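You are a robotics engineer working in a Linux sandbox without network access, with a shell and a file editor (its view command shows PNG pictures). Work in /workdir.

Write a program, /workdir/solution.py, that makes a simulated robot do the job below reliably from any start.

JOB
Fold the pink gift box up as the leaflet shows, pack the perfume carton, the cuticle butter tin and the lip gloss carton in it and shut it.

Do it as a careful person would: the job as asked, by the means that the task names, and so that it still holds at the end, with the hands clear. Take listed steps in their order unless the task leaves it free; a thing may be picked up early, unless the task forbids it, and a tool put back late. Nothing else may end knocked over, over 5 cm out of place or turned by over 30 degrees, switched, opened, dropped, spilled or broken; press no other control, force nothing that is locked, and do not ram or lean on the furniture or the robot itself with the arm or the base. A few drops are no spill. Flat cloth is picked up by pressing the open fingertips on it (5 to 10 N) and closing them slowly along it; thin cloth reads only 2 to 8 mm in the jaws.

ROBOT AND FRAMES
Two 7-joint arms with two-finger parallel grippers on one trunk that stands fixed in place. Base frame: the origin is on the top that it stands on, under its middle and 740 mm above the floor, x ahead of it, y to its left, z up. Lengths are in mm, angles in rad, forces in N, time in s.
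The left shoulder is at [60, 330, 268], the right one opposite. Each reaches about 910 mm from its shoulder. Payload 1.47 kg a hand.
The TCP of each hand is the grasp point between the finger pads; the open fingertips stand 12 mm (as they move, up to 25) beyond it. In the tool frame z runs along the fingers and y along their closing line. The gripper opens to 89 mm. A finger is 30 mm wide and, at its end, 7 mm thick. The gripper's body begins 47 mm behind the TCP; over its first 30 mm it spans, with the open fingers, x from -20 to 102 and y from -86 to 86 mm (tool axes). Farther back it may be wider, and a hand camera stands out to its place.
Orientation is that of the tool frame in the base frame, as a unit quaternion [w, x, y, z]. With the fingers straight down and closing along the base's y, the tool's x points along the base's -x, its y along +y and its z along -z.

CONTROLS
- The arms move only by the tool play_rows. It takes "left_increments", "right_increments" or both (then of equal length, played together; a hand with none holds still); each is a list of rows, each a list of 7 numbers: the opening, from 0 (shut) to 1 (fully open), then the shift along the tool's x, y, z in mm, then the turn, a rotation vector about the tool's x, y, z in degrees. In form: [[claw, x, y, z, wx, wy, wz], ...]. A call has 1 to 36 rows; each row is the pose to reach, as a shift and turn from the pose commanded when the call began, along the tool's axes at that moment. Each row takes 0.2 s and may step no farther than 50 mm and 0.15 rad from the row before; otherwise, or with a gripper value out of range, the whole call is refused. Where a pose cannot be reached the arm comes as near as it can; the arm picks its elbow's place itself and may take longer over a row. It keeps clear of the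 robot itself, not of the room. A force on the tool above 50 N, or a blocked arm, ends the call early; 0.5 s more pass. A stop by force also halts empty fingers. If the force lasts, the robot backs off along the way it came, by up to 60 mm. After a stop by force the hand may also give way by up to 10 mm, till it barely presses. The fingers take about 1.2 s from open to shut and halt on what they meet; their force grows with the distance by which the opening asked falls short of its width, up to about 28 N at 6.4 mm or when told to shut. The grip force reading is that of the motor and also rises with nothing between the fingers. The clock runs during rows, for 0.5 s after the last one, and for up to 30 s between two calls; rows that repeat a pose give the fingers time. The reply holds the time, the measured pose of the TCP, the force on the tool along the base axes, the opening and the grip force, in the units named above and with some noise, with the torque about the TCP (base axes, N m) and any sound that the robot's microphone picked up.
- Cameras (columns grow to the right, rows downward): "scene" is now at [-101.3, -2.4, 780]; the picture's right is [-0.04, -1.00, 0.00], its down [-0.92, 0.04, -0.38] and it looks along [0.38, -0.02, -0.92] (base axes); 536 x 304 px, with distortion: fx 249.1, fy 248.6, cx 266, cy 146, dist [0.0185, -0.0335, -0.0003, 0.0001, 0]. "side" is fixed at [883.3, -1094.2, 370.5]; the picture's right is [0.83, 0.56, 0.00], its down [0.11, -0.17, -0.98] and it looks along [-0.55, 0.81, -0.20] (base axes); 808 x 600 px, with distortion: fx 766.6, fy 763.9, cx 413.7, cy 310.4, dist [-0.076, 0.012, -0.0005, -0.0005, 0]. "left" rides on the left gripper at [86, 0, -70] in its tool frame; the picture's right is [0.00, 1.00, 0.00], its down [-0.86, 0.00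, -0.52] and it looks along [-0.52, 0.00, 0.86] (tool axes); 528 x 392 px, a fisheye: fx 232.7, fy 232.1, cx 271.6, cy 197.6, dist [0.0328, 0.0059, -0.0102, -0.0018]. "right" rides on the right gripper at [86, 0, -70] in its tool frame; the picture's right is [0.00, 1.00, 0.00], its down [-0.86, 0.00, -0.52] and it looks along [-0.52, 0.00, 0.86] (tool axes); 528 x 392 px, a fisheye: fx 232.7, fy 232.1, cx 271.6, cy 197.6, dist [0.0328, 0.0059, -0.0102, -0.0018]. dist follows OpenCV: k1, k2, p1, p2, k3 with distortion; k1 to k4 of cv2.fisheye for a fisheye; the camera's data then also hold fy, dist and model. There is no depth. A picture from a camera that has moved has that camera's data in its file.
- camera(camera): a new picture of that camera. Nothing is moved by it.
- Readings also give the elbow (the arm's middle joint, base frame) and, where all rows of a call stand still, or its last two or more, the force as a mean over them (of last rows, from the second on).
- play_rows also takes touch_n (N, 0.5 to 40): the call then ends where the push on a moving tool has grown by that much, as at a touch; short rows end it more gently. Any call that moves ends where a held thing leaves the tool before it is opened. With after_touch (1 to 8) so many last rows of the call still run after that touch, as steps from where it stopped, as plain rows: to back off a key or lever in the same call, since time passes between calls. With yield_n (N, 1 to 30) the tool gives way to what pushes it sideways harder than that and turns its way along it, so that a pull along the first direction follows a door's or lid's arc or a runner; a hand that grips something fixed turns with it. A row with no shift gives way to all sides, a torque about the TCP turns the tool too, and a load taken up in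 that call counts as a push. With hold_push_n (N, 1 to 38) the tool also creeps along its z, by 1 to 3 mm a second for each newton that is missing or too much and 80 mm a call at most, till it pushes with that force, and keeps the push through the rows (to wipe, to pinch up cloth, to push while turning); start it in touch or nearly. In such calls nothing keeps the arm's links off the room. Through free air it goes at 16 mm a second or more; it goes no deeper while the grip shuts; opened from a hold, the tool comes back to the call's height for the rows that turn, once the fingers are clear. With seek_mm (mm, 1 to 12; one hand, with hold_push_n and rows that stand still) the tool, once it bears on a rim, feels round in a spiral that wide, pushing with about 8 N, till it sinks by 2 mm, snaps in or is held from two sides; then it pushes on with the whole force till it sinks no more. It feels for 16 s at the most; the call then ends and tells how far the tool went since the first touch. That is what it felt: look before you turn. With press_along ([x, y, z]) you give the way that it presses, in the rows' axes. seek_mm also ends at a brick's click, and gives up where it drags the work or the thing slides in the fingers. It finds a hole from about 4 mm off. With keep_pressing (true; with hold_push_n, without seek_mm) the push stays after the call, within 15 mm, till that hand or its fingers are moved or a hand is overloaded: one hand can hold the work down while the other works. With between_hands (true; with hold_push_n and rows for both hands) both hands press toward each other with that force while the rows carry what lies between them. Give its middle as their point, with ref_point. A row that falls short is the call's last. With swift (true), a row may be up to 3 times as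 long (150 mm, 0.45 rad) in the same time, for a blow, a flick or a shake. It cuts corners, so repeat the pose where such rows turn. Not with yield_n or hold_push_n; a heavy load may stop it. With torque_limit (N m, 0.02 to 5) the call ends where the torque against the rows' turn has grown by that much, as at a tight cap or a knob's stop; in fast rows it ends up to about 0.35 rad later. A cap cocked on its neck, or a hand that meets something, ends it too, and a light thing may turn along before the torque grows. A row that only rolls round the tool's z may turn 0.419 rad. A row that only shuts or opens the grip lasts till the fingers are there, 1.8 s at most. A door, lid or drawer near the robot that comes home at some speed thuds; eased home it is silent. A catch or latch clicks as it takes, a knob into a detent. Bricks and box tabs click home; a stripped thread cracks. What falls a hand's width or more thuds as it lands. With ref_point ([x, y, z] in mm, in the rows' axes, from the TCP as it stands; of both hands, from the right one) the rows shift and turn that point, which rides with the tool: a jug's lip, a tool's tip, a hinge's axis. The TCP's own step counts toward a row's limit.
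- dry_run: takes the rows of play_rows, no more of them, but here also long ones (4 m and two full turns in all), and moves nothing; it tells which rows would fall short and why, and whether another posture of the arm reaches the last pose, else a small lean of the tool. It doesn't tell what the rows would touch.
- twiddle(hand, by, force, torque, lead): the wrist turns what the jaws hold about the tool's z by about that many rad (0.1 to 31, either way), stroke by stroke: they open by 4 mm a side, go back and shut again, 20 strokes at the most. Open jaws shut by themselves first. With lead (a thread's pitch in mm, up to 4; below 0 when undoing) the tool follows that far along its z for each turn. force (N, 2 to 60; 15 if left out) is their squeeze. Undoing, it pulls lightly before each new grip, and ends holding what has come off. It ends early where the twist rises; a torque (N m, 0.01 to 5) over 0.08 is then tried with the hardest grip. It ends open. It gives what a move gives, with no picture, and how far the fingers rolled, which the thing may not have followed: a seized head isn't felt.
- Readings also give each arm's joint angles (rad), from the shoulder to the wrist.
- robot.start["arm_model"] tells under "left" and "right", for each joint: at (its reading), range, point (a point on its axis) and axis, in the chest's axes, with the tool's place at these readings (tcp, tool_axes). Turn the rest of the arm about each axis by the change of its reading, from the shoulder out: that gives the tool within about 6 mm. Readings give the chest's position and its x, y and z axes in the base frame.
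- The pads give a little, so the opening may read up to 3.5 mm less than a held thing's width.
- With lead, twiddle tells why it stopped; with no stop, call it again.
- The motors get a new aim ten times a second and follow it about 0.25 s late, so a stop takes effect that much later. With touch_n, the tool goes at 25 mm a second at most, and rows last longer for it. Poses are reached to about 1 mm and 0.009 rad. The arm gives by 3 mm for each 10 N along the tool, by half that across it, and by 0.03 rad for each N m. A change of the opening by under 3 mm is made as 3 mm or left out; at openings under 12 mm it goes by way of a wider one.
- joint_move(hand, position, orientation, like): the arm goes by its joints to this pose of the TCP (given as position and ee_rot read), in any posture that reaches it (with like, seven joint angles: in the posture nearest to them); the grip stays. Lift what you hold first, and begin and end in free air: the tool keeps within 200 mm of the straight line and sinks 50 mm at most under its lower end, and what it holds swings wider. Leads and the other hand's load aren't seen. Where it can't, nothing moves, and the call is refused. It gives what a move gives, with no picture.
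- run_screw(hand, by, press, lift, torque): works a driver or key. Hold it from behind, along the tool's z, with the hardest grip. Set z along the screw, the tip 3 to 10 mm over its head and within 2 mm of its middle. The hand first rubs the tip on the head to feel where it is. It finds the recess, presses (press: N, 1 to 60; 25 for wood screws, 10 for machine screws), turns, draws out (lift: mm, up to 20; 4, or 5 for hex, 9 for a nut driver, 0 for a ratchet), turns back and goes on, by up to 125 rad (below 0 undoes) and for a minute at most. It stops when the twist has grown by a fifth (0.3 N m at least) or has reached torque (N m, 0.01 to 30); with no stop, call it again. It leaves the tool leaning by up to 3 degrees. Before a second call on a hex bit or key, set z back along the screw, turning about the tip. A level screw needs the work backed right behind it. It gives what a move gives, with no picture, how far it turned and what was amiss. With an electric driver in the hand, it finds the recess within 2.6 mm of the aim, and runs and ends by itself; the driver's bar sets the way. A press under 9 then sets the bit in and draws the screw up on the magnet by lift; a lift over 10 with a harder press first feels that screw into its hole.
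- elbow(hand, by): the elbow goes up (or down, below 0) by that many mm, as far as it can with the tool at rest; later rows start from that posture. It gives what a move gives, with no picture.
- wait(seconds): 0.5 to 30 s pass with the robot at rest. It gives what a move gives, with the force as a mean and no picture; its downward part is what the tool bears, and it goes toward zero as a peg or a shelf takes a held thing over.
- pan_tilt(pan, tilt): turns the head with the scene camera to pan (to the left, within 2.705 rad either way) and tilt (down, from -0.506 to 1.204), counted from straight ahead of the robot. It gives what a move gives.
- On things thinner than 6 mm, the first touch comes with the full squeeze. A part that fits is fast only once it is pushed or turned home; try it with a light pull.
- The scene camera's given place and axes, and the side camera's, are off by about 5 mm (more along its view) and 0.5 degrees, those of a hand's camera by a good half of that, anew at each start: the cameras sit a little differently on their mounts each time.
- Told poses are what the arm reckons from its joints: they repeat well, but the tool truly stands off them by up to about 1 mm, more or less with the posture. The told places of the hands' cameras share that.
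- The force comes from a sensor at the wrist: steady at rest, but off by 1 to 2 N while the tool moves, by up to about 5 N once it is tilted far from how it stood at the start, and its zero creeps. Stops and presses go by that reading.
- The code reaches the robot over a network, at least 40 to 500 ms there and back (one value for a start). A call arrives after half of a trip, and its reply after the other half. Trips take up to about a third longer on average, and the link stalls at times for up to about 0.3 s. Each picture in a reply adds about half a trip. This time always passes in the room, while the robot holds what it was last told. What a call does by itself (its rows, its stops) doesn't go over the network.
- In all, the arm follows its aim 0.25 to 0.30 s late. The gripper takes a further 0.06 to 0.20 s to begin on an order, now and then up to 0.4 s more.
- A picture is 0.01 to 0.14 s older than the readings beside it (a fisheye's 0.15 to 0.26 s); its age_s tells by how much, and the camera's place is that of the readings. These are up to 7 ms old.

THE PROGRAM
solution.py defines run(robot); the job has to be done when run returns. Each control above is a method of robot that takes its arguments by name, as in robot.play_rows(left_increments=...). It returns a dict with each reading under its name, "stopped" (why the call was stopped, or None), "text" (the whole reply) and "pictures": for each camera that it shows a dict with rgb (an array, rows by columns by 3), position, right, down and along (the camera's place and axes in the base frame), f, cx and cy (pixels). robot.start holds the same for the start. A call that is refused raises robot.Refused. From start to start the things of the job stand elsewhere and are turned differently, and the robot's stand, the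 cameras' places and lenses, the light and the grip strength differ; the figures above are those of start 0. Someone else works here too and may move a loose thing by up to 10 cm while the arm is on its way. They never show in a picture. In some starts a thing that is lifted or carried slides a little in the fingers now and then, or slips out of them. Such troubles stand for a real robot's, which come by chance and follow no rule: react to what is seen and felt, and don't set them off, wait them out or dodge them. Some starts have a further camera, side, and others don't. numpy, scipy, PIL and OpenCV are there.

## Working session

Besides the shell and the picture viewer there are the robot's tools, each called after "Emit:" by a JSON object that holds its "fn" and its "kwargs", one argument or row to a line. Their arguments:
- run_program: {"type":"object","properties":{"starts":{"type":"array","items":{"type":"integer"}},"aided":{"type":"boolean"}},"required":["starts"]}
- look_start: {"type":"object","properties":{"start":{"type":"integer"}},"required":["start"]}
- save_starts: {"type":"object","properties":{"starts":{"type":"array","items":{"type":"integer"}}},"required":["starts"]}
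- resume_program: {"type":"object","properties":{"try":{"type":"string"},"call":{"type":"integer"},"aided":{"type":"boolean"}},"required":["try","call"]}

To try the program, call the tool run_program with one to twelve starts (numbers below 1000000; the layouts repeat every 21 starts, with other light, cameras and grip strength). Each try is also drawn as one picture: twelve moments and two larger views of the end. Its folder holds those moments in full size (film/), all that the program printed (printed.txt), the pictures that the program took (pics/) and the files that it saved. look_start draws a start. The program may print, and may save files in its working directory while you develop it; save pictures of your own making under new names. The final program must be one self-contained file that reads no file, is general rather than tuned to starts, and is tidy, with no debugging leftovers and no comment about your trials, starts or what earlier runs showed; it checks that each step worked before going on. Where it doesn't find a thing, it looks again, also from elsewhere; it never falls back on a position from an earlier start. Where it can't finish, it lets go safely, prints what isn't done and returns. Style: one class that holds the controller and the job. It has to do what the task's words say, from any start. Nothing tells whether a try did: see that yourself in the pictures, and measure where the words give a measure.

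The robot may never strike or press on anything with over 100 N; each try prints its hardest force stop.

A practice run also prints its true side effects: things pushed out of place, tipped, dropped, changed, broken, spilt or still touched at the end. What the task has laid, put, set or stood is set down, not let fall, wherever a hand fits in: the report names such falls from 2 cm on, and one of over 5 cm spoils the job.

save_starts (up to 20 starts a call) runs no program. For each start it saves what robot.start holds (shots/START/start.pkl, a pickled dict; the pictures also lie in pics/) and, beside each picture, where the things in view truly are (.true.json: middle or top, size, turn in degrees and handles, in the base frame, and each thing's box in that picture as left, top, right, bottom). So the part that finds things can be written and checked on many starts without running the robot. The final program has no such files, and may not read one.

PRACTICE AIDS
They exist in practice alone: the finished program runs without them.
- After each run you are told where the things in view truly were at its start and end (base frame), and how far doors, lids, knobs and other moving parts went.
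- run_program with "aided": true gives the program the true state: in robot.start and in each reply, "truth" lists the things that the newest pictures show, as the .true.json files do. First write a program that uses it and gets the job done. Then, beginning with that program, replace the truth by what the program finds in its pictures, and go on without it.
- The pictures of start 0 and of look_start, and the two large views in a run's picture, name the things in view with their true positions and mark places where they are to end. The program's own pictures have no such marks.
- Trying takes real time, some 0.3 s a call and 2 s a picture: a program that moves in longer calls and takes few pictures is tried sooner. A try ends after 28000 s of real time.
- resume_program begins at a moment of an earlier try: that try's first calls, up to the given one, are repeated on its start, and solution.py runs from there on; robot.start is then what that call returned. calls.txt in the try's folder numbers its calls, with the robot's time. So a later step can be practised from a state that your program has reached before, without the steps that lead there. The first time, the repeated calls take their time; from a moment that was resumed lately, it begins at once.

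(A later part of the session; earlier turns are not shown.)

```bash
cd /workdir && cat src/a_base.py src/a_c_class.py src/b_move.py
```

```text
"""Folds the pink gift box, packs the three presents and shuts the lid.

Box frame: u runs along the floor's long side, v from the front wall to the lid, z up. Lengths are in mm and
angles in degrees. Every step is a set of hand poses in that frame; a planner picks the hands and the place on
the table where the step can be done, and the box is looked at before and after it.
"""
import contextlib
import functools
import itertools
import re
from collections import namedtuple

import cv2
import numpy as np
from scipy.linalg import block_diag
from scipy.ndimage import map_coordinates
from scipy.spatial.transform import Rotation

Pose = namedtuple('Pose', 'p R o')  # TCP position, tool axes, opening
Solid = namedtuple('Solid', 'thickness points outs plates')
Fit = namedtuple('Fit', 'state mounts covariance share latest count')  # shares of the outline in sight that were found

X, Y, Z = np.eye(3)
HANDS = ('left', 'right')
CAMERAS = (*HANDS, 'scene')
OTHER = {'left': 'right', 'right': 'left'}
SHOULDER = {'left': np.array([60., 330, 268]), 'right': np.array([60., -330, 268])}
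UPPER_ARM, FOREARM, WRIST_BACK, WRIST_ASIDE = 297.7, 351.2, 247., 76.
OPEN = 88.7
CARD = 3.
LEAFLET = (420., 152., 265.)  # width, depth and height of the leaning board
TRAY = (240., 130.)
EDGE_NOISE, MODEL_NOISE = 1.3, 1.2  # how far a seen edge may be off, in pixels, and a reckoned one, in mm

# The presents: length, width, height, and the way into the box. Each station of that way has the present's u and v,
# its height over the floor, its tilt toward the box's middle and its twist.
Present = namedtuple('Present', 'length width height way')
PRESENTS = {
    'perfume carton': Present(70, 36, 18, ((-24, 2, 80, 8, 0), (-26, 4, 14, 12, 0), (-30, 6, 3, 14, 0), (-52, 10, 2, 15, 0))),
    'cuticle butter tin': Present(47, 47, 17, ((17, 6, 80, 3, 0), (18, 14, 14, 3, 0), (18, 16, 3, 3, 0), (3, 24, 2, 0, 0))),
    'lip gloss carton': Present(95, 20, 17, ((20, -2, 80, 4, 35), (20, -2, 27, 4, 35), (38, 0, 27, 10, 0), (54, 0, 24, 14, 0),
                                             (54, 1, 3, 14, 0), (55, 5.5, 2, 14, 0))),
}

# Spots where open fingertips press on the flat blank to drag it, and to twist it (on small panels, which turn
# easily), and the share of the fingertips' way and turn that the blank follows.
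DRAG_SPOTS = np.array([(0, 0, 0), (0, 85, 0), (0, 160, 0)], float)
TWIST_SPOTS = np.array([(u, v, 0) for u in (114, -114) for v in (130, 42, -42)], float)
DRAG_SHARE, TWIST_SHARE = .65, .34

# Places (x, y, yaw) of the box that the planner tries, and the cost from which it takes them all to be equally bad.
STEPS, LATTICE, CEILING = np.array([20., 20, 15]), (36, 51), 12.
PLACES = np.indices((*LATTICE, 24)).reshape(3, -1).T * STEPS + [-60, -500, 0]

# Balls (x, y, z, radius) round the camera post, and round the room that an arm takes up over its own foot.
POST = np.array([(0, 0, 25, 52), (60, 0, 100, 32), (0, 0, 100, 40), (-85, 0, 100, 40)]
                + [(15 - .23 * z, 0, z, 30) for z in range(160, 800, 55)], float)
COLUMN = {hand: np.array([(*SHOULDER[hand][:2], z, 62 if z < 200 else 100) for z in range(30, 600, 70)])
          for hand in HANDS}


def _panels():
    """Panels of the blank, parents first: name -> (parent, point on the crease, way out from it, outline)."""
    def span(u, v0, v1):
        return [(-u, v0), (u, v0), (u, v1), (-u, v1)]
    panels = {
        'floor': (None, (0, 0), (0, 0), span(93.3, -54, 54)),
        'front': ('floor', (0, -54), (0, -1), span(90, -117, -54)),
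        'back': ('floor', (0, 54), (0, 1), span(90, 54, 117)),
        'lid': ('back', (0, 117), (0, 1), span(82, 117, 221.4)),
        'tuck': ('lid', (0, 221.4), (0, 1), span(82, 221.4, 278)),
    }
    ear = [(90, 57), (139, 57), (139, 98), (120, 113), (90, 113)]
    sides = {
        'front ear': ('front', 90, [(u, -v) for u, v in ear]),
        'back ear': ('back', 90, ear),
        'outer': ('floor', 93.3, [(93.3, -54), (156.3, -54), (156.3, 54), (93.3, 54)]),
        'top': ('outer', 156.3, [(156.3, -51), (163.3, -51), (163.3, 51), (156.3, 51)]),
        'inner': ('top', 163.3, [(163.3, -51), (225, -48), (225, 48), (163.3, 51)]),
        'wing': ('lid', 82, [(82, 120), (103, 128), (124, 148), (139, 175), (139, 198), (82, 217)]),
    }
    for side in (1, -1):
        for name, (parent, crease, outline) in sides.items():
            parent = (parent, side) if parent in sides else parent
            panels[name, side] = (parent, (side * crease, 0), (side, 0), [(side * u, v) for u, v in outline])
    return panels


PANELS = _panels()
CREASES = list(PANELS)[1:]


class Failed(Exception):
    """The job cannot go on."""


class Blocked(Exception):
    """A move did not get where it was meant to."""


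def unit(v):
    v = np.asarray(v, float)
    return v / np.maximum(np.linalg.norm(v, axis=-1, keepdims=True), 1e-9)


def dot(a, b):
    return np.sum(a * b, axis=-1)


def wrap(angle):
    return (angle + 180) % 360 - 180


def heading(v):
    return np.degrees(np.arctan2(v[..., 1], v[..., 0]))


def cos(angle):
    return np.cos(np.radians(angle))


def sin(angle):
    return np.sin(np.radians(angle))


def turn(axis, angle):
    """Matrix that turns about an axis, for one angle or for many."""
    skew, angle = np.cross(np.eye(3), unit(axis)), np.asarray(angle)[..., None, None]
    return np.eye(3) + sin(angle) * skew + (1 - cos(angle)) * skew @ skew


def shortfall(value, wanted, scale):
    """Cost that grows as a clearance falls below what is wanted."""
    return (np.maximum(wanted - value, 0) / scale) ** 2


def risk(gap, wanted):
    """Cost of a gap: slight where it is ample, and steep below what is wanted."""
    return shortfall(gap, wanted, wanted / 2) + shortfall(gap, 3 * wanted, 3 * wanted)


def nearness(places, others, distance, angle):
    """For each place, about how many of the others lie within a distance and an angle of it."""
    apart = places[:, None] - np.reshape(others, (-1, 3))
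    return np.exp(-np.sum((apart[..., :2] / distance) ** 2, -1) - (wrap(apart[..., 2]) / angle) ** 2).sum(1)


def aim(camera, lean=(0, 0)):
    """Axes of a tool that points down with its camera toward `camera`, its rear end leaning toward u and v."""
    z = -unit([np.tan(np.radians(lean[0])), np.tan(np.radians(lean[1])), 1])
    x = np.array([camera[0], camera[1], 0.])
    x = unit(x - z * (x @ z))
    return np.column_stack([x, np.cross(z, x), z])


def reach(opening):
    """How far the fingertips stand beyond the TCP."""
    return np.sqrt(55 ** 2 - (opening / 2 - 8.9) ** 2) - 29.7


def tip_at(point, R, opening=0., x=0., y=0.):
    """Pose that brings the spot (x, y) of the fingertips' plane to `point`."""
    return Pose(np.asarray(point, float) - R @ [x, y, reach(opening)], R, opening)


def shifted(pose, by):
    return pose._replace(p=pose.p + by)


def backed(pose, distance):
    """A pose drawn back along its fingers."""
    return shifted(pose, -pose.R[..., 2] * distance)


def placed(pose, place):
    """A pose of the box frame in the base frame, for one place (x, y, yaw) of the box or for many."""
    place = np.asarray(place, float)
    B = turn(Z, place[..., 2])
    return Pose(B @ pose.p + place * [1, 1, 0], B @ pose.R, pose.o)


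def spread(points, place):
    """Points of the box frame in the base frame, for one place of the box or for many."""
    place = np.asarray(place, float)
    return points @ np.swapaxes(turn(Z, place[..., 2]), -1, -2) + (place * [1, 1, 0])[..., None, :]


def slid(places, spot, shift, twist):
    """Places of the box after it has been shifted, and twisted about one of its spots."""
    twisted = places + Z * twist
    return twisted + shift + (spread(spot[None], places) - spread(spot[None], twisted))[..., 0, :]


def panel_frames(folds):
    """Turn and shift that take each panel from the flat blank to its place at these crease angles."""
    frames = {None: (np.eye(3), np.zeros(3))}
    for name, (parent, crease, out, _) in PANELS.items():
        R, t = frames[parent]
        angle = folds.get(name, 0)
        if angle:
            hinge, fold = np.array([*crease, CARD / 2]), turn(np.cross([*out, 0], Z), angle)
            R, t = R @ fold, t + R @ (hinge - fold @ hinge)
        frames[name] = (R, t)
    return frames


def box_points(folds):
    """Corners, edge middles and middles of all panels."""
    points = []
    for name, (R, t) in panel_frames(folds).items():
        if name:
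            corners = np.array([(u, v, CARD / 2) for u, v in PANELS[name][3]])
            points.append(np.vstack([corners, (corners + np.roll(corners, 1, 0)) / 2, corners.mean(0)]) @ R.T + t)
    points = np.vstack(points)
    return points[np.unique(np.round(points / 18), axis=0, return_index=True)[1]]


class Packer:
    def __init__(self, robot):
        self.robot = robot
        self.reading = robot.start
        self.goal = {hand: self.measured(hand) for hand in HANDS}
        self.busy = set()  # hands that hold something
        self.folds = dict.fromkeys(PANELS, 0.)
        self.place = self.table = self.leaflet = self.tray = None
        self.presents = {}  # name -> x, y, height of the top, yaw
        self.packing_sides = (1, -1)
        self.locked, self.clicks = set(), 0  # sides whose tabs are home, and clicks heard
        self.shunned = []  # places of the box where the present step has gone wrong
        self.doubts = {}  # crease -> by how much its angle may be off until the next look
        self.mounts = np.zeros(6 * len(CAMERAS))  # shift and turn of each camera on its mount
        self.mount_doubt = np.diag(np.repeat([3, .4, 3, .4, 6, .6], 3) ** 2)
        self.lenses = {}  # each hand's camera in the frame of its tool
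        for hand in HANDS:
            view, tool = self.view(hand, robot.start['pictures'][hand]), self.goal[hand]
            self.lenses[hand] = {**view, 'position': (view['told'] - tool.p) @ tool.R, 'axes': tool.R.T @ view['axes']}

    # ---- Moving the hands

    def measured(self, hand):
        w, x, y, z = self.reading[hand + '_ee_rot']
        return Pose(np.array(self.reading[hand + '_position']), Rotation.from_quat([x, y, z, w]).as_matrix(),
                    min(self.reading[hand + '_opening'], OPEN))

    def force(self, hand):
        return np.array(self.reading[hand + '_wrist_force'])

    def call(self, control, **arguments):
        try:
            reply = getattr(self.robot, control)(**arguments)
        except self.robot.Refused as refusal:
            raise Blocked(str(refusal))
        if 'left_position' in reply:
            self.reading = reply
        self.clicks += str(reply.get('heard')).count('click')
        return reply

    def wait(self, seconds):
        self.call('wait', seconds=seconds)

    def move(self, hand, *poses, step=40., rest=0, carrying=False, **options):
        """Go through poses of the base frame. Returns why the move stopped early, or None."""
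        rows, last = [], self.goal[hand]
        for pose in poses:
            swing = Rotation.from_matrix(last.R.T @ pose.R).as_rotvec()
            count = int(np.ceil(max(np.linalg.norm(pose.p - last.p) / step, np.linalg.norm(swing) / .13, 1e-3)))
            rows += [Pose(last.p + (pose.p - last.p) * part, last.R @ Rotation.from_rotvec(swing * part).as_matrix(),
                          pose.o) for part in np.arange(1, count + 1) / count]
            last = pose
        rows += [last] * rest
        while rows:
            stopped, done = self.play(hand, rows[:36], options)
            if stopped and (carrying or 'held thing' not in stopped):
                return stopped
            rows = rows[done:]
            if stopped and rows:
                return self.move(hand, *rows, step=step, **options)
        return None

    def play(self, hand, rows, options):
        """Play one call's rows and keep track of the pose that the arm is then commanded to."""
        start = self.goal[hand]
        increments = [[row.o / OPEN, *start.R.T @ (row.p - start.p),
                       *np.degrees(Rotation.from_matrix(start.R.T @ row.R).as_rotvec())] for row in rows]
        reply = self.call('play_rows', **{hand + '_increments': np.array(increments).tolist()}, **options)
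        stopped, now = reply['stopped'], self.measured(hand)
        short = 'out of reach' in reply['text']
        touched = bool(stopped) and 'as much as was asked' in stopped
        row = re.match(r'stopped in row (\d+)', stopped or '')
        if touched and row and 'hold_push_n' not in options:
            before, after = ([start] + rows)[int(row[1]) - 1:int(row[1]) + 1]
            way = unit(after.p - before.p)
            self.goal[hand] = after._replace(p=before.p + way * ((now.p - before.p) @ way))
        elif stopped or short:
            self.goal[hand] = now._replace(o=rows[int(row[1]) - 1].o if row else rows[-1].o)
        else:
            self.goal[hand] = rows[-1]._replace(p=now.p) if 'hold_push_n' in options else rows[-1]
        if short or stopped and not touched and 'held thing' not in stopped:
            raise Blocked(stopped or f'the {hand} hand fell short')
        return stopped, int(row[1]) if row else len(rows)

    def settle(self, hand):
        """In free air the commanded pose is taken to be the measured one, so that small errors do not add up."""
        self.goal[hand] = self.measured(hand)._replace(o=self.goal[hand].o)

    def grip(self, hand, opening):
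        self.move(hand, self.goal[hand]._replace(o=opening), rest=1)

    def follow(self, hand, poses, **options):
        """Go through poses of the box frame."""
        return self.move(hand, *(placed(pose, self.place) for pose in poses), **options)

    def touch(self, hand, way, force=2.5):
        """Move slowly by `way` until the hand touches something."""
        if not self.move(hand, shifted(self.goal[hand], way), step=1.5, touch_n=force):
            raise Blocked(f'the {hand} hand found nothing to touch')

    def give(self, hand):
        """Matrix that turns a force on the tool into the distance by which the arm gives."""
        out = unit((self.goal[hand].p - SHOULDER[hand]) * [1, 1, 0])
        axes = np.column_stack([out, np.cross(Z, out), Z])
        return axes @ np.linalg.inv([[1.9, 0, -1], [0, 1.9, 0], [-1, 0, 2.8]]) @ axes.T

    def load(self, hand, wanted, zero):
        """Press on what the hand touches until the force on it is `wanted` more than `zero`."""
        for _ in range(3):
            missing = wanted + zero - self.force(hand)
            if np.linalg.norm(missing) < 2:
                break
            self.move(hand, shifted(self.goal[hand], -.85 * self.give(hand) @ missing), step=4, rest=1)

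    def press(self, hand, force):
        """Come down on what is under the fingertips and keep pressing on it."""
        self.touch(hand, -Z * 18)
        way = unit(-self.give(hand) @ Z)
        self.busy.add(hand)
        self.move(hand, self.goal[hand], rest=10, hold_push_n=float(force * -way[2]), keep_pressing=True,
                  press_along=(self.goal[hand].R.T @ way).tolist())

    def withdraw(self, hand, distance=75.):
        """Draw the hand back along its fingers."""
        self.move(hand, backed(self.goal[hand], distance), rest=1)
        self.settle(hand)
        self.busy.discard(hand)

    def travel(self, hand, pose, then=()):
        """Go through free air to a pose of the base frame.

        The other hand, if it is free, first makes room for that way and for the poses that follow.
        """
        other = OTHER[hand]
        if other not in self.busy:
            needed = self.route(hand, pose)[0] + list(then)
            balls = self.posture(hand, self.stack(needed))[0]
            if self.gap(balls, self.posture(other, self.measured(other))[0]).min() < 75:
                self.stand_aside(other, needed)
        self.fly(hand, *self.route(hand, pose, self.measured(other)))

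    def square_up(self, hand):
        """The upper arm's roll drifts from move to move. Bring it back to the posture that the planner reckons with."""
        joints = np.array(self.reading[hand + '_joint angles'])
        if abs(joints[2]) > .35 and self.arm_cost(hand, self.measured(hand))[0] < 1.5:
            joints[[0, 2]] += np.array([1, -1]) * joints[2]
            with contextlib.suppress(Blocked):
                self.call('joint_move', hand=hand, position=self.reading[hand + '_position'],
                          orientation=self.reading[hand + '_ee_rot'], like=joints.tolist())
            self.settle(hand)
            self.note('square', hand, joints, self.reading[hand + '_joint angles'])

    def fly(self, hand, route, cost):
        self.note('plan', 'route', hand, float(cost))
        if cost > 25:
            raise Blocked(f'there is no free way for the {hand} hand')
        self.move(hand, *route, step=45, rest=1)
        self.settle(hand)
        self.square_up(hand)
        if np.linalg.norm(self.goal[hand].p - route[-1].p) > .7:
            self.move(hand, route[-1], rest=1)
            self.settle(hand)
```

```bash
cd /workdir && cat src/e_job.py
```

```text
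    # ---- Ways of touching the card

    @staticmethod
    def at_edge(hinge, out, radius, angle, lag=0., lean=0., kink=0.):
        """Shut fingers with their narrow side behind a flap's edge, and their tips `lag` past that edge."""
        out = np.array([*out, 0.])
        edge = np.array([*hinge, CARD / 2]) + radius * (out * cos(angle) + Z * sin(angle))
        slope = min(lean, 90 - angle - kink)
        point = edge - lag * (out * sin(slope) + Z * cos(slope)) + (out * sin(angle) - Z * cos(angle)) * CARD / 2
        point[2] = max(point[2], 2.5 + 30 * sin(lean))
        return tip_at(point, aim(out, out * lean), x=-15)

    def behind(self, panel, spot, R, folds):
        """Shut fingers against the outer face of a panel, at a spot (u, v) of the flat blank."""
        turned, shift = panel_frames({**self.folds, **folds})[panel]
        normal = np.clip(-4 * R.T @ turned[:, 2], -1, 1)
        return tip_at(turned @ [*spot, 0] + shift, R, x=-15 * normal[0], y=-11 * normal[1])

    def prepare(self, ways, shapes=()):
        """Bring the box to a place where one of the ways can be done. Returns that way and the working hand."""
        flat, planner = self.folds['front'] < 60, None
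        for attempt in range(30 if flat else 6):
            (cost,), (choice,) = self.rate(ways, shapes, self.place[None])
            self.note('plan', cost, choice[1], self.place, choice[0].get('tag'))
            limit = cost - .6 - attempt * (.05 if flat else .4)
            if limit < .2:
                return choice
            planner = planner or (self.slide_plan(ways, shapes) if flat else functools.partial(self.carry_plan, ways, shapes))
            move = planner(limit)
            if move is None:
                break
            move()
            self.look()
        if move or cost > CEILING:
            raise Blocked('the box does not come to a place where the hands can work on it')
        return choice

    def carry(self, hand, hold, path):
        """Slide the box by its front wall along a path of places."""
        self.travel(hand, placed(backed(hold, 50), path[0]), [placed(hold, place) for place in path])
        self.confirm(hand)
        self.take_wall(hand, hold)
        self.move(hand, *(placed(hold._replace(o=0), place) for place in path[1:]), step=20, rest=1)
        self.place = path[-1]
        self.grip(hand, hold.o)
        self.withdraw(hand, 50)

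    def drag(self, spots, shift, twist):
        """Press the open fingertips on one of the spots of the flat blank, and shift or twist it. It lags behind."""
        parts, options = np.linspace(0, 1, 5), []
        for hand, spot, roll in itertools.product(HANDS, spots, range(0, 360, 180 if twist else 45)):
            ways, turns = ((parts - (1 - share) / 2) / share for share in (DRAG_SHARE, TWIST_SHARE))
            places = spread(spot[None], self.place) + np.outer(ways, shift) + np.outer(self.place[2] + roll + turns * twist, Z)
            poses = placed(tip_at(Z * CARD, aim(X), OPEN), places)
            cost = self.stroke_cost(hand, poses) + shortfall(np.minimum(*self.margins(poses.p)).min(), 60, 15)
            cost += np.linalg.norm(poses.p[0] - self.goal[hand].p) / 2000 + (1 - poses.R[0, :, 0] @ self.goal[hand].R[:, 0]) / 10
            options.append((cost, hand, spot, [Pose(p, R, OPEN) for p, R in zip(poses.p, poses.R)]))
        cost, hand, spot, poses = min(options, key=lambda option: option[0])
        self.note('plan', 'drag', cost, hand, spot, shift, twist)
        self.travel(hand, shifted(poses[0], Z * 60), poses)
        self.move(hand, shifted(poses[0], Z * 10), rest=1)
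        self.touch(hand, -Z * 18)
        self.move(hand, self.goal[hand], rest=3, hold_push_n=10)
        self.place = slid(self.place, spot, shift, twist)
        self.move(hand, *(shifted(pose, self.goal[hand].p - poses[0].p) for pose in poses[1:]), step=7, hold_push_n=10)
        self.withdraw(hand, 150)

    def confirm(self, hand):
        """Check from where a hand is that nobody has moved the box since the last look."""
        state = self.box_state()
        fit = self.fit([self.view(hand)], BLANK, box_frames, 'pink', state, np.r_[3, 3, 1.5, np.full(len(CREASES), 1.5)])
        self.note('confirm', hand, fit)
        if fit.count > 20 and (fit.share < .3 or np.linalg.norm((fit.state - state)[:3] * [1, 1, 2]) > 7):
            raise Blocked('the box is not where it was')

    def take_places(self, hand, start, hold, force=0):
        """Bring one hand to where its work starts. The other one presses on the box with `force`, or else grips it."""
        holder = OTHER[hand]
        above = {hand: placed(start, self.place), holder: placed(backed(hold, 75), self.place)}
        first = max(HANDS, key=lambda h: self.route(h, above[h], above[OTHER[h]])[1] + .5 * (h == holder))
        self.travel(first, above[first], [placed(hold, self.place)] * (first == holder))
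        self.busy.add(first)
        if first == hand:
            self.travel(holder, above[holder])
        self.confirm(holder)
        if force:
            self.follow(holder, [backed(shifted(hold, Z * 14), 20), shifted(hold, Z * 14)], rest=1)
            self.press(holder, force)
        else:
            self.take_wall(holder, hold)
        if first == holder:
            self.travel(hand, above[hand])
        self.busy.discard(hand)

    def take_wall(self, hand, hold):
        self.follow(hand, [backed(hold, 42)])
        self.ease(hand, hold)
        self.grip(hand, 0)
        self.busy.add(hand)

    def ease(self, hand, *poses):
        """Go through poses of the box frame where nothing should be in the way."""
        if self.follow(hand, poses, step=12, touch_n=7):
            raise Blocked(f'something is in the way of the {hand} hand')

    def let_up(self, hand):
        if self.reading[hand + '_gripper_force'] > 15 and self.measured(hand).o > 1:
            self.grip(hand, 34)
        self.settle(hand)
        self.withdraw(hand)

    def lift_edge(self, hand, hinge, out, radius, top, push):
        """Raise a flat flap by friction: push on its edge and swing the fingertip up round its crease.

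        Returns whether the flap is still felt at the top of the swing.
        """
        outward = turn(Z, self.place[2]) @ [*out, 0]
        self.follow(hand, [shifted(self.at_edge(hinge, out, radius + 7, 0), Z * 3)], rest=2)
        zero = self.force(hand)
        self.touch(hand, -Z * 12, 2)
        level, give = self.goal[hand], self.give(hand)
        wanted = outward * (push + 1) + Z * 3
        self.move(hand, shifted(level, -outward * 7 - Z * .5), shifted(level, -outward * 7 - .7 * give @ wanted),
                  step=5, rest=1)
        self.load(hand, wanted, zero)
        start = shifted(self.goal[hand], give @ (Z * 3 + outward * push))
        rays = [outward * cos(angle) + Z * sin(angle) for angle in np.linspace(0, top, 7)[1:]]
        self.move(hand, *(shifted(start, (ray - outward) * radius - give @ ray * push) for ray in rays), rest=2)
        return (self.force(hand) - zero) @ outward > 2.5

    # ---- The steps of the leaflet

    def fold_front(self):
        ways = []
        for side, camera in itertools.product((1, -1), (X, -X)):
            sweep = [self.at_edge((-side * 30, -54), -Y[:2], 61, angle, 15) for angle in range(14, 151, 8)]
            flick = self.at_edge((side * 50, -54), -Y[:2], 70, 0)
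            ways.append(dict(side=side, sweep=sweep, work=[flick, sweep[0], sweep[9], sweep[-1]], tag=(side, camera),
                             hold=tip_at((side * 58, 22, CARD), aim(camera, (side * 22, 8)))))
        way, hand = self.prepare(ways, [{'front': 90}])
        self.take_places(hand, shifted(way['work'][0], Z * 50), way['hold'], 25)
        flat = self.folds['front'] < 10
        self.expect({'front': (86, 10), **{('front ear', side): (-8, 8) for side in (1, -1)}})
        if flat and not self.lift_edge(hand, (way['side'] * 50, -54), -Y[:2], 63, 42, 11):
            raise Blocked('the front wall slipped off the fingertip')
        clear = shifted(self.at_edge((way['side'] * 50, -54), -Y[:2], 78, 0), Z * 3)
        sweep = way['sweep']
        self.follow(hand, [shifted(clear, Z * 35), clear, shifted(sweep[0], -Y * 14), *sweep], rest=1)
        self.note('pushed')
        self.wait(8)
        self.follow(hand, [*sweep[:8:-1], shifted(sweep[9], -Y * 25), shifted(sweep[9], -Y * 25 + Z * 50)])
        self.let_up(OTHER[hand])

    def lift_tuck(self):
        ways = [dict(u=u, work=[self.at_edge((u, 221.4), Y[:2], 63, angle) for angle in (0, 50)], tag=(u, camera, lean),
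                     hold=tip_at((u, 168, CARD), aim(camera, (lean, -18))))
                for u in (-45, 45) for camera in (X, -X, -Y) for lean in (-15, 15)]
        way, hand = self.prepare(ways)
        self.take_places(hand, shifted(way['work'][0], Z * 50), way['hold'], 25)
        self.expect({'tuck': (24, 10)})
        self.lift_edge(hand, (way['u'], 221.4), Y[:2], 56.6, 52, 11)
        self.wait(3)
        self.follow(hand, [shifted(way['work'][1], Y * 35), shifted(way['work'][1], Y * 35 + Z * 30)])
        self.let_up(OTHER[hand])

    def fold_back(self):
        """Swing the back wall up by the tuck flap's edge, then push it on over by the lid."""
        ways = []
        for side, u, (spot, lean) in itertools.product((1, -1), (0, 55), ((155, 25), (203, 6))):
            hinge = (side * u, 54)
            up = [self.at_edge(hinge, Y[:2], 218, angle, 16, np.interp(angle, (20, 70), (25, 0)), 22)
                  for angle in range(6, 115, 6)]
            over = [self.at_edge(hinge, Y[:2], np.interp(angle, (90, 125, 144), (167, 135, 120)), angle, 28,
                                 np.interp(angle, (55, 105), (25, 0))) for angle in range(42, 145, 6)]
            ways.append(dict(work=[shifted(up[0], Y * 16), *up, *over], up=up, over=over, tag=(side, u, spot),
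                             hold=tip_at((side * spot, 0, CARD), aim(side * X, (side * lean, 0)), OPEN)))
        way, hand = self.prepare(ways, [{'back': 45}, {'back': 90}, {'back': 135}])
        up, over = way['up'], way['over']
        self.take_places(hand, shifted(way['work'][0], Z * 50), way['hold'], 22)
        low = self.folds['back'] < 50
        self.expect({'back': (80, 10), 'lid': (0, 8), 'tuck': (None, 8),
                     **{(part, side): (None, 6) for part in ('back ear', 'wing') for side in (1, -1)}})
        if low:
            self.follow(hand, [way['work'][0], *up], step=25)
            self.note('up')
            self.wait(5)
            self.follow(hand, [*up[:7:-1], shifted(up[7], Y * 15)], step=25)
        self.follow(hand, over, step=25)
        self.note('over')
        self.wait(8)
        self.follow(hand, [*over[:4:-1], shifted(over[5], Y * 20 + Z * 10), shifted(over[5], Y * 20 + Z * 90)], step=25)
        self.let_up(OTHER[hand])

    @staticmethod
    def far_holds(side):
        """Grips on the front wall, away from one side."""
        return [tip_at((-side * 50, -54, 34), aim(-side * X, (-side * lean, 0)), 34.) for lean in (5, 17)]

    def fold_ear(self, side, wall):
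        """Turn an ear in, past square, so that it springs back to nearly square. `wall` is -1 in front, 1 behind."""
        ear = ('back ear' if wall > 0 else 'front ear', side)
        R = aim((side, -.36), (side * 42, -24)) if wall > 0 else aim(side * X, (side * 20, 0))
        sweep = [self.behind(ear, (side * 123, wall * (86 if wall > 0 else 80)), R, {ear: angle})
                 for angle in np.linspace(self.folds[ear] - 27, 144, 13)]
        sweep[0] = shifted(sweep[0], [side * 6, 8 * (wall > 0), 0])
        entry = shifted(sweep[0], [side * 45, 0, 30])
        back = [pose for pose in sweep[::-1] if side * (pose.p + pose.R[:, 2] * 25)[0] < 118][:6]
        way, hand = self.prepare([dict(work=[entry, *sweep], hold=hold) for hold in self.far_holds(side)])
        self.take_places(hand, entry, way['hold'])
        self.expect({ear: (82, 10), PANELS[ear][0]: (None, 6), **({('wing', side): (None, 8), 'lid': (None, 4)} if wall > 0 else {})})
        self.ease(hand, sweep[0])
        self.follow(hand, sweep[1:], step=20)
        self.note('ear')
        self.wait(8)
        self.follow(hand, back, step=20)
        self.withdraw(hand, 70)
        self.let_up(OTHER[hand])

    def lift_side(self, side):
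        """Bend the end of a side flap up, so that a finger can get under it."""
        out = side * X[:2]
        work = [self.at_edge((side * 160, -12), out, radius, angle) for radius, angle in ((72, 0), (65, 60))]
        way, hand = self.prepare([dict(work=work, hold=hold) for hold in self.far_holds(side)])
        self.take_places(hand, shifted(work[0], Z * 50), way['hold'])
        self.expect({('outer', side): (None, 4), ('top', side): (3, 3), ('inner', side): (25, 10)})
        self.lift_edge(hand, (side * 160, -12), out, 65, 60, 8)
        self.wait(4)
        self.follow(hand, [shifted(work[1], side * X * 45), shifted(work[1], side * X * 45 + Z * 40)], step=25)
        self.let_up(OTHER[hand])

    def tip_lid_back(self):
        """Bend the lid back, so that it leaves room over the box."""
        ways = []
        for side in (1, -1):
            sweep = [self.at_edge((side * 55, 54), -Y[:2], 154, angle, 16) for angle in range(58, 131, 8)]
            sweep = [shifted(pose, Z * 63) for pose in sweep]
            ways += [dict(work=[shifted(sweep[0], Z * 60), *sweep], hold=hold) for hold in self.far_holds(side)]
        way, hand = self.prepare(ways, [{'lid': -40}])
        self.take_places(hand, way['work'][0], way['hold'])
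        self.expect({'lid': (-14, 10), 'tuck': (None, 6)})
        self.follow(hand, way['work'][1:], step=25)
        self.note('lid')
        self.wait(6)
        self.follow(hand, way['work'][::-1], step=30)
        self.let_up(OTHER[hand])

    @staticmethod
    def over_side(side, u, z, lean, opening=0.):
        """The hand across a side wall, leaning outward, with the edge of its inner finger's pad at (u, z)."""
        R = aim(-Y, (side * lean, -11))
        return tip_at((side * u, -10, z), R, opening, y=-np.sign(side * R[0, 1]) * opening / 2)

    def raising(self, side):
        """Poses in which shut fingers get under a side flap and swing it upright."""
        keys, outer, top, inner = [], *(self.folds[part, side] for part in ('outer', 'top', 'inner'))
        curl = max(top + inner, 48)
        for angle in np.linspace(outer, 78, 7):
            turned, shift = panel_frames({('outer', side): angle, ('top', side): top, ('inner', side): curl - top})['inner', side]
            u, _, z = turned @ [side * 181, 0, -6] + shift
            keys.append((side * u, z, np.clip(95 - angle - curl, 18, 44)))
        keys[:0] = [(keys[0][0] + out, max(keys[0][1] - 20, 9) + up, keys[0][2]) for out, up in ((70, 40), (70, 0), (22, 0))]
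        return [self.over_side(side, *key) for key in keys + [(91, 81, 18), (87, 76, 15)]]

    def rolling(self, side, outer):
        """Poses in which one finger stands the outer wall up and the other one rolls the inner wall down behind it."""
        keys = [(93.3 + 48 * cos(angle) + 1.5 - 60, 1.5 + 48 * sin(angle) + 60, 45, 85) for angle in np.linspace(outer - 14, 90, 5)]
        keys += [(55, 82, 38, 51), (72, 70, 28, 26), (76, 61, 18, 21), (71, 53, 8, 25), (65, 41, 0, 31), (61, 30, 0, 35),
                 (70, 24, 0, 26), (78, 25, 0, 18), (84.8, 27, 0, 10)]
        poses = [self.over_side(side, *key) for key in keys]
        return [backed(poses[0], 55), *poses]

    def ear_hold(self, side):
        """A grip on the tips of both ears of a side. Pushed down, it stands the front and the back wall square."""
        front, back = (54 - (49 - 28 * cos(self.folds[wall])) / sin(self.folds[wall]) for wall in ('front', 'back'))
        return tip_at((side * 90, 3 + (back - front) / 2, 25), aim(-Y, (0, -14)), 44.)

    def square_walls(self, hand):
        """Pull the gripped ears down on the floor, and keep them there."""
        gripped = self.measured(hand)
        if not 1.5 < gripped.o < 6:
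            raise Blocked('the ears are not between the fingers')
        self.move(hand, self.goal[hand], rest=25, hold_push_n=27, keep_pressing=True, press_along=(-Z @ gripped.R).tolist())
        self.note('square', self.measured(hand).p[2] - reach(0), self.measured(hand).p - gripped.p)

    def roll_side(self, side):
        """Stand a side flap up, crease its ridge, roll it in over the ears and press its tabs home.

        The crease under the ridge is stiffer than the one beyond it, so it only bends when the ridge itself is pressed.
        """
        creased, holder_presses = self.folds['top', side] > 32, not self.locked
        raising = [] if creased else self.raising(side)
        rolling = self.rolling(side, self.folds['outer', side] if creased else 50)
        holds = [self.ear_hold(-side)] if holder_presses else self.far_holds(side)
        way, hand = self.prepare([dict(work=raising + rolling, hold=hold) for hold in holds])
        self.take_places(hand, way['work'][0], way['hold'])
        self.expect({'front': (None, 5), 'back': (None, 8), 'lid': (None, 5), ('outer', side): (55, 20), ('top', side): (50, 20),
                     ('inner', side): (30, 20), **{(ear, end): (None, 5) for ear in ('front ear', 'back ear') for end in (1, -1)}})
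        if holder_presses:
            self.square_walls(OTHER[hand])
        clicks = self.clicks
        if not creased:
            self.follow(hand, raising[:2], step=20)
            self.follow(hand, raising[2:], step=12)
            self.note('raised')
            sag = self.give(hand) @ turn(Z, self.place[2]) @ [side * .3, 0, 1]
            for u, z, lean, force in ((86, 73, 15, 8), (85, 71, 13, 14), (83, 68, 6, 18), (81, 65, 0, 14)):
                self.move(hand, shifted(placed(self.over_side(side, u, z, lean), self.place), -sag * force), step=2, rest=1)
                self.note('ridge', self.local(self.measured(hand).p + self.measured(hand).R[:, 2] * reach(0), self.place))
            self.wait(6)
            self.follow(hand, [self.over_side(side, 100, 95, 20), self.over_side(side, 150, 135, 40)], step=20)
            self.note('off')
            self.follow(hand, rolling[:1], rest=3)
        for k, pose in enumerate(rolling[1:]):
            if self.follow(hand, [pose], step=5, rest=1, touch_n=20):
                raise Blocked('the inner wall does not roll in')
            self.note('roll', k)
        self.grip(hand, 0)
        self.note('shut', self.reading[hand + '_opening'])
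        if not 6.5 < self.measured(hand).o < 13:
            raise Blocked('the side walls did not close over the ears')
        self.grip(hand, 22)
        self.note('open')
        ridge = self.over_side(side, 88.5, 76, 0)
        self.follow(hand, [shifted(ridge, Z * 6)._replace(o=22), ridge], rest=5)
        self.note('above')
        self.press(hand, 28)
        self.note('pressed')
        if self.clicks > clicks:
            self.lock(side)
        self.withdraw(hand, 70)
        self.let_up(OTHER[hand])

    def lock(self, side):
        """Note that a side's tabs have clicked home, which holds its walls and ears square."""
        self.locked.add(side)
        for name, angle in ((('outer', side), 92), (('top', side), 92), (('inner', side), 86), (('front ear', side), 90),
                            (('back ear', side), 90), ('front', 89), ('back', 89)):
            self.folds[name], self.doubts[name] = angle, 2

    @staticmethod
    def grasp(present, pitch):
        """The hand on a present, in a frame on the middle of its top with x along its length."""
        return tip_at((0, 0, -9.5), aim(X, (pitch, 0)), present.width)

    def way_in(self, present, pitch, side):
        """Poses of the box frame that take a present down into the box, the camera toward the front."""
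        grasp, tip, poses = self.grasp(present, pitch), max(pitch - 21, 0), []
        for u, v, height, tilt, twist in present.way:
            R = turn(Y, -tilt * np.sign(u) * side) @ turn(Z, twist * side - 90) @ turn(Y, -tip)
            height += CARD + present.width / 2 * sin(tilt) + present.length / 2 * sin(tip)
            top = [side * u, v, height] + R[:, 2] * present.height
            poses.append(Pose(top + R @ grasp.p, R @ grasp.R, 0))
        return poses

    def pick_plan(self, name, hand, pitch):
        """Cost and pose of the best grip of one hand on a present."""
        present, (x, y, top, yaw) = PRESENTS[name], self.presents[name]
        turns = np.arange(0, 360, 15 if present.length == present.width else 180)
        grips = shifted(placed(self.grasp(present, pitch), [(x, y, yaw + by) for by in turns]), Z * top)
        cost = self.arm_cost(hand, grips, tray=False)[0]
        fingers = grips.p[:, None] + np.array([(dx, dy * (present.width / 2 + 18), 0) for dx in (-15, 0, 15)
                                               for dy in (-1, 1)]) @ np.swapaxes(grips.R, 1, 2)
        for other, (*centre, _, angle) in self.presents.items():
            if other != name:
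                beyond = abs(self.local(fingers, (*centre, angle))[..., :2]) - np.array(PRESENTS[other][:2]) / 2
                cost += shortfall(beyond.max(-1).min(-1), 8, 5)
        k = cost.argmin()
        return cost[k], Pose(grips.p[k], grips.R[k], present.width + 18)

    def pack(self, name):
        present, ways = PRESENTS[name], []
        for pitch, side in itertools.product((12, 21, 30), self.packing_sides):
            extra = {hand: self.pick_plan(name, hand, pitch)[0] + pitch / 100 for hand in HANDS}
            work = [pose._replace(o=present.width) for pose in self.way_in(present, pitch, side)]
            ways.append(dict(work=work, extra=extra, pitch=pitch, side=side, tag=(pitch, side, extra)))
        way, hand = self.prepare(ways)
        self.packing_sides = (way['side'],)
        grip = self.pick_plan(name, hand, way['pitch'])[1]
        self.travel(hand, shifted(grip, Z * 70), [grip] + [placed(pose, self.place) for pose in way['work']])
        self.move(hand, shifted(grip, Z * 25), rest=1)
        if self.move(hand, grip, step=12, touch_n=7):
            raise Blocked(f'something is in the way of the {hand} hand')
        self.grip(hand, 0)
        self.note('grip', self.reading[hand + '_opening'])
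        self.move(hand, shifted(self.goal[hand], Z * 40), step=20, rest=2, carrying=True)
        self.note('lift', self.reading[hand + '_opening'], self.force(hand)[2])
        poses = self.way_in(present, way['pitch'], way['side'])
        self.travel(hand, placed(poses[0], self.place))
        self.call('camera', camera=hand)
        self.ease(hand, *poses[1:])
        self.note('down')
        self.touch(hand, -Z * 8, 3)
        self.note('touch', self.local(self.goal[hand].p, self.place) - poses[-1].p)
        self.grip(hand, present.width + 5)
        self.note('open', self.reading[hand + '_opening'])
        self.withdraw(hand, 85)

    def crease_tuck(self):
        """Press the tuck flap's edge down toward the lid's hinge, so that the flap folds and the lid stays."""
        ways = []
        for side, camera in itertools.product((1, -1), (-Y, Y)):
            sweep = []
            for angle in np.linspace(self.folds['tuck'], 146, 12):
                lid = np.interp(angle, (self.folds['tuck'], 90), (self.folds['lid'], -20))
                turned, shift = panel_frames({**self.folds, 'lid': lid, 'tuck': angle})['tuck']
                edge, face = np.array([(0, 278, 1.5), (0, 261.4, 0)]) @ turned.T + shift
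                sweep.append(tip_at((side * 45, edge[1] + 1.6, max(edge[2], face[2]) + .5), aim(camera)))
            ways += [dict(work=[shifted(sweep[0], Z * 25), *sweep], hold=hold) for hold in self.far_holds(side)]
        way, hand = self.prepare(ways, [{'lid': -30}])
        self.take_places(hand, way['work'][0], way['hold'])
        self.expect({'tuck': (88, 10), 'lid': (None, 8)})
        self.follow(hand, way['work'][1:], step=12)
        self.note('tuck')
        self.wait(8)
        self.follow(hand, way['work'][:2:-1], step=30)
        self.let_up(OTHER[hand])

    def fold_wing(self, side):
        """Turn a wing of the lid in as far as it goes, so that it springs back to nearly square."""
        wing, sweep = ('wing', side), []
        for angle in np.linspace(self.folds[wing] - 28, 156, 13):
            part = np.clip((angle - 10) / 134, 0, 1)
            R = aim((side, -.6 * part), (side * (40 - 10 * part), 18 - 43 * part))
            sweep.append(self.behind(wing, (side * 120, 158), R, {wing: angle}))
        entry = shifted(sweep[0], [side * 30, 15, 40])
        way, hand = self.prepare([dict(work=[entry, *sweep], hold=hold) for hold in self.far_holds(side)])
        self.take_places(hand, entry, way['hold'])
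        self.expect({wing: (89, 10), 'lid': (None, 5), 'tuck': (None, 5)})
        self.ease(hand, sweep[0])
        self.follow(hand, sweep[1:], step=20)
        self.note('wing')
        self.wait(8)
        self.follow(hand, sweep[:4:-1], step=20)
        self.withdraw(hand, 70)
        self.let_up(OTHER[hand])

    def shut_lid(self):
        """Straddle the lid's upper crease: one finger brings the lid down and the other steers the tuck flap in."""
        keys = ((self.folds['lid'] - 7, 18, 78), (0, 20, 78), (18, 20, 78), (30, 20, 76), (36, 21, 66), (42, 26, (92, 32)),
                (46, 30, (102, 34)), (50, 34, (110, 36)), (54, 38, (111, 38)), (58, 42, (110, 38)), (62, 42, (108, 35)),
                (66, 42, (104, 30)), (71, 39, 54), (76, 34, 58), (83, 26, 60), (91, 16, 60))
        ways = []
        for side in (1, -1):
            sweep = []
            for lid, behind, tuck in keys:
                steered = isinstance(tuck, tuple)
                frames = panel_frames({**self.folds, 'back': 90, 'lid': lid, 'tuck': tuck[0] if steered else 88})
                rear = frames['lid'][0] @ [-side * 15, 221.4 - behind, 0] + frames['lid'][1]
                front = frames['tuck'][0] @ [-side * 15, 221.4 + tuck[1], 0] + frames['tuck'][1] if steered else rear - Y * tuck
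                across = rear - front
                R = aim(-side * X, (0, -np.degrees(np.arctan2(across[2], across[1]))))
                sweep.append(tip_at((rear + front) / 2, R, np.linalg.norm(across)))
            ways += [dict(work=[shifted(sweep[0], Z * 45), *sweep], tag=(side, v),
                          hold=tip_at((side * 102, v, 62.5), aim(side * X, (side * 25, 0)))) for v in (-10,)]
        way, hand = self.prepare(ways)
        self.take_places(hand, way['work'][0], way['hold'], 20)
        self.expect({'lid': (90, 10), 'tuck': (90, 8), **{('wing', side): (None, 5) for side in (1, -1)}})
        self.ease(hand, way['work'][1])
        for k, pose in enumerate(way['work'][2:]):
            self.follow(hand, [pose], step=8, rest=1)
            self.note('shut', keys[k + 1], self.reading[hand + '_gripper_force'])
        self.wait(4)
        self.withdraw(hand, 50)
        self.note('released')
        self.let_up(OTHER[hand])

    def press_lid(self):
        """Press the lid's front edge home."""
        way, hand = self.prepare([dict(work=[tip_at((0, -38, 100), aim(camera)), tip_at((0, -38, 62), aim(camera))])
                                  for camera in (X, -X, Y, -Y)])
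        self.travel(hand, placed(shifted(way['work'][0], Z * 20), self.place))
        self.confirm(hand)
        self.expect({'lid': (91, 8)})
        self.follow(hand, way['work'], step=8, touch_n=12)
        self.move(hand, self.goal[hand], rest=8, hold_push_n=12)
        self.note('pressed', self.measured(hand).p[2] - reach(0))
        self.withdraw(hand, 70)

    # ---- The job

    def let_go(self):
        """Bring both hands clear, the one that holds the box last. A present in the hand goes back where it lay."""
        for hand in sorted(HANDS, key=lambda hand: hand in self.busy):
            with contextlib.suppress(Blocked):
                if self.measured(hand).p[2] < 230:
                    self.let_up(hand)
        self.busy.clear()

    def ensure(self, what, done, step, *arguments):
        """Do a step, and look, until it is done."""
        self.shunned = []
        for _ in range(5):
            if done():
                return
            self.note('step', what)
            try:
                step(*arguments)
            except Blocked as trouble:
                print(f'Trying again to {what}: {trouble}')
                self.shunned.append(self.place)
                self.let_go()
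            self.look()
        if not done():
            raise Failed(f'could not {what}')

    def bend(self, what, crease, angle, step, *arguments):
        self.ensure(what, lambda: self.folds[crease] > angle, step, *arguments)

    def fold_tray(self):
        self.bend('fold the front wall up', 'front', 74, self.fold_front)
        self.bend('bend the tuck flap', 'tuck', 14, self.lift_tuck)
        self.bend('fold the back wall up', 'back', 72, self.fold_back)
        for side, (wall, ear) in itertools.product((1, -1), ((-1, 'front ear'), (1, 'back ear'))):
            self.bend(f'turn a {ear} in', (ear, side), 68, self.fold_ear, side, wall)
        for side in (-1, 1):
            self.ensure('bend a side flap', lambda: sum(self.folds[part, side] for part in ('outer', 'top', 'inner')) > 18,
                        self.lift_side, side)
            self.ensure('roll a side wall in', lambda: side in self.locked, self.roll_side, side)
            self.ensure('tip the lid back', lambda: self.folds['lid'] < -7, self.tip_lid_back)

    def fold_lid(self):
        self.bend('fold the tuck flap', 'tuck', 76, self.crease_tuck)
        for side in (1, -1):
            self.bend('fold a wing of the lid', ('wing', side), 82, self.fold_wing, side)
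        self.bend('bring the lid down', 'lid', 66, self.shut_lid)
        self.bend('press the lid home', 'lid', 87, self.press_lid)
```

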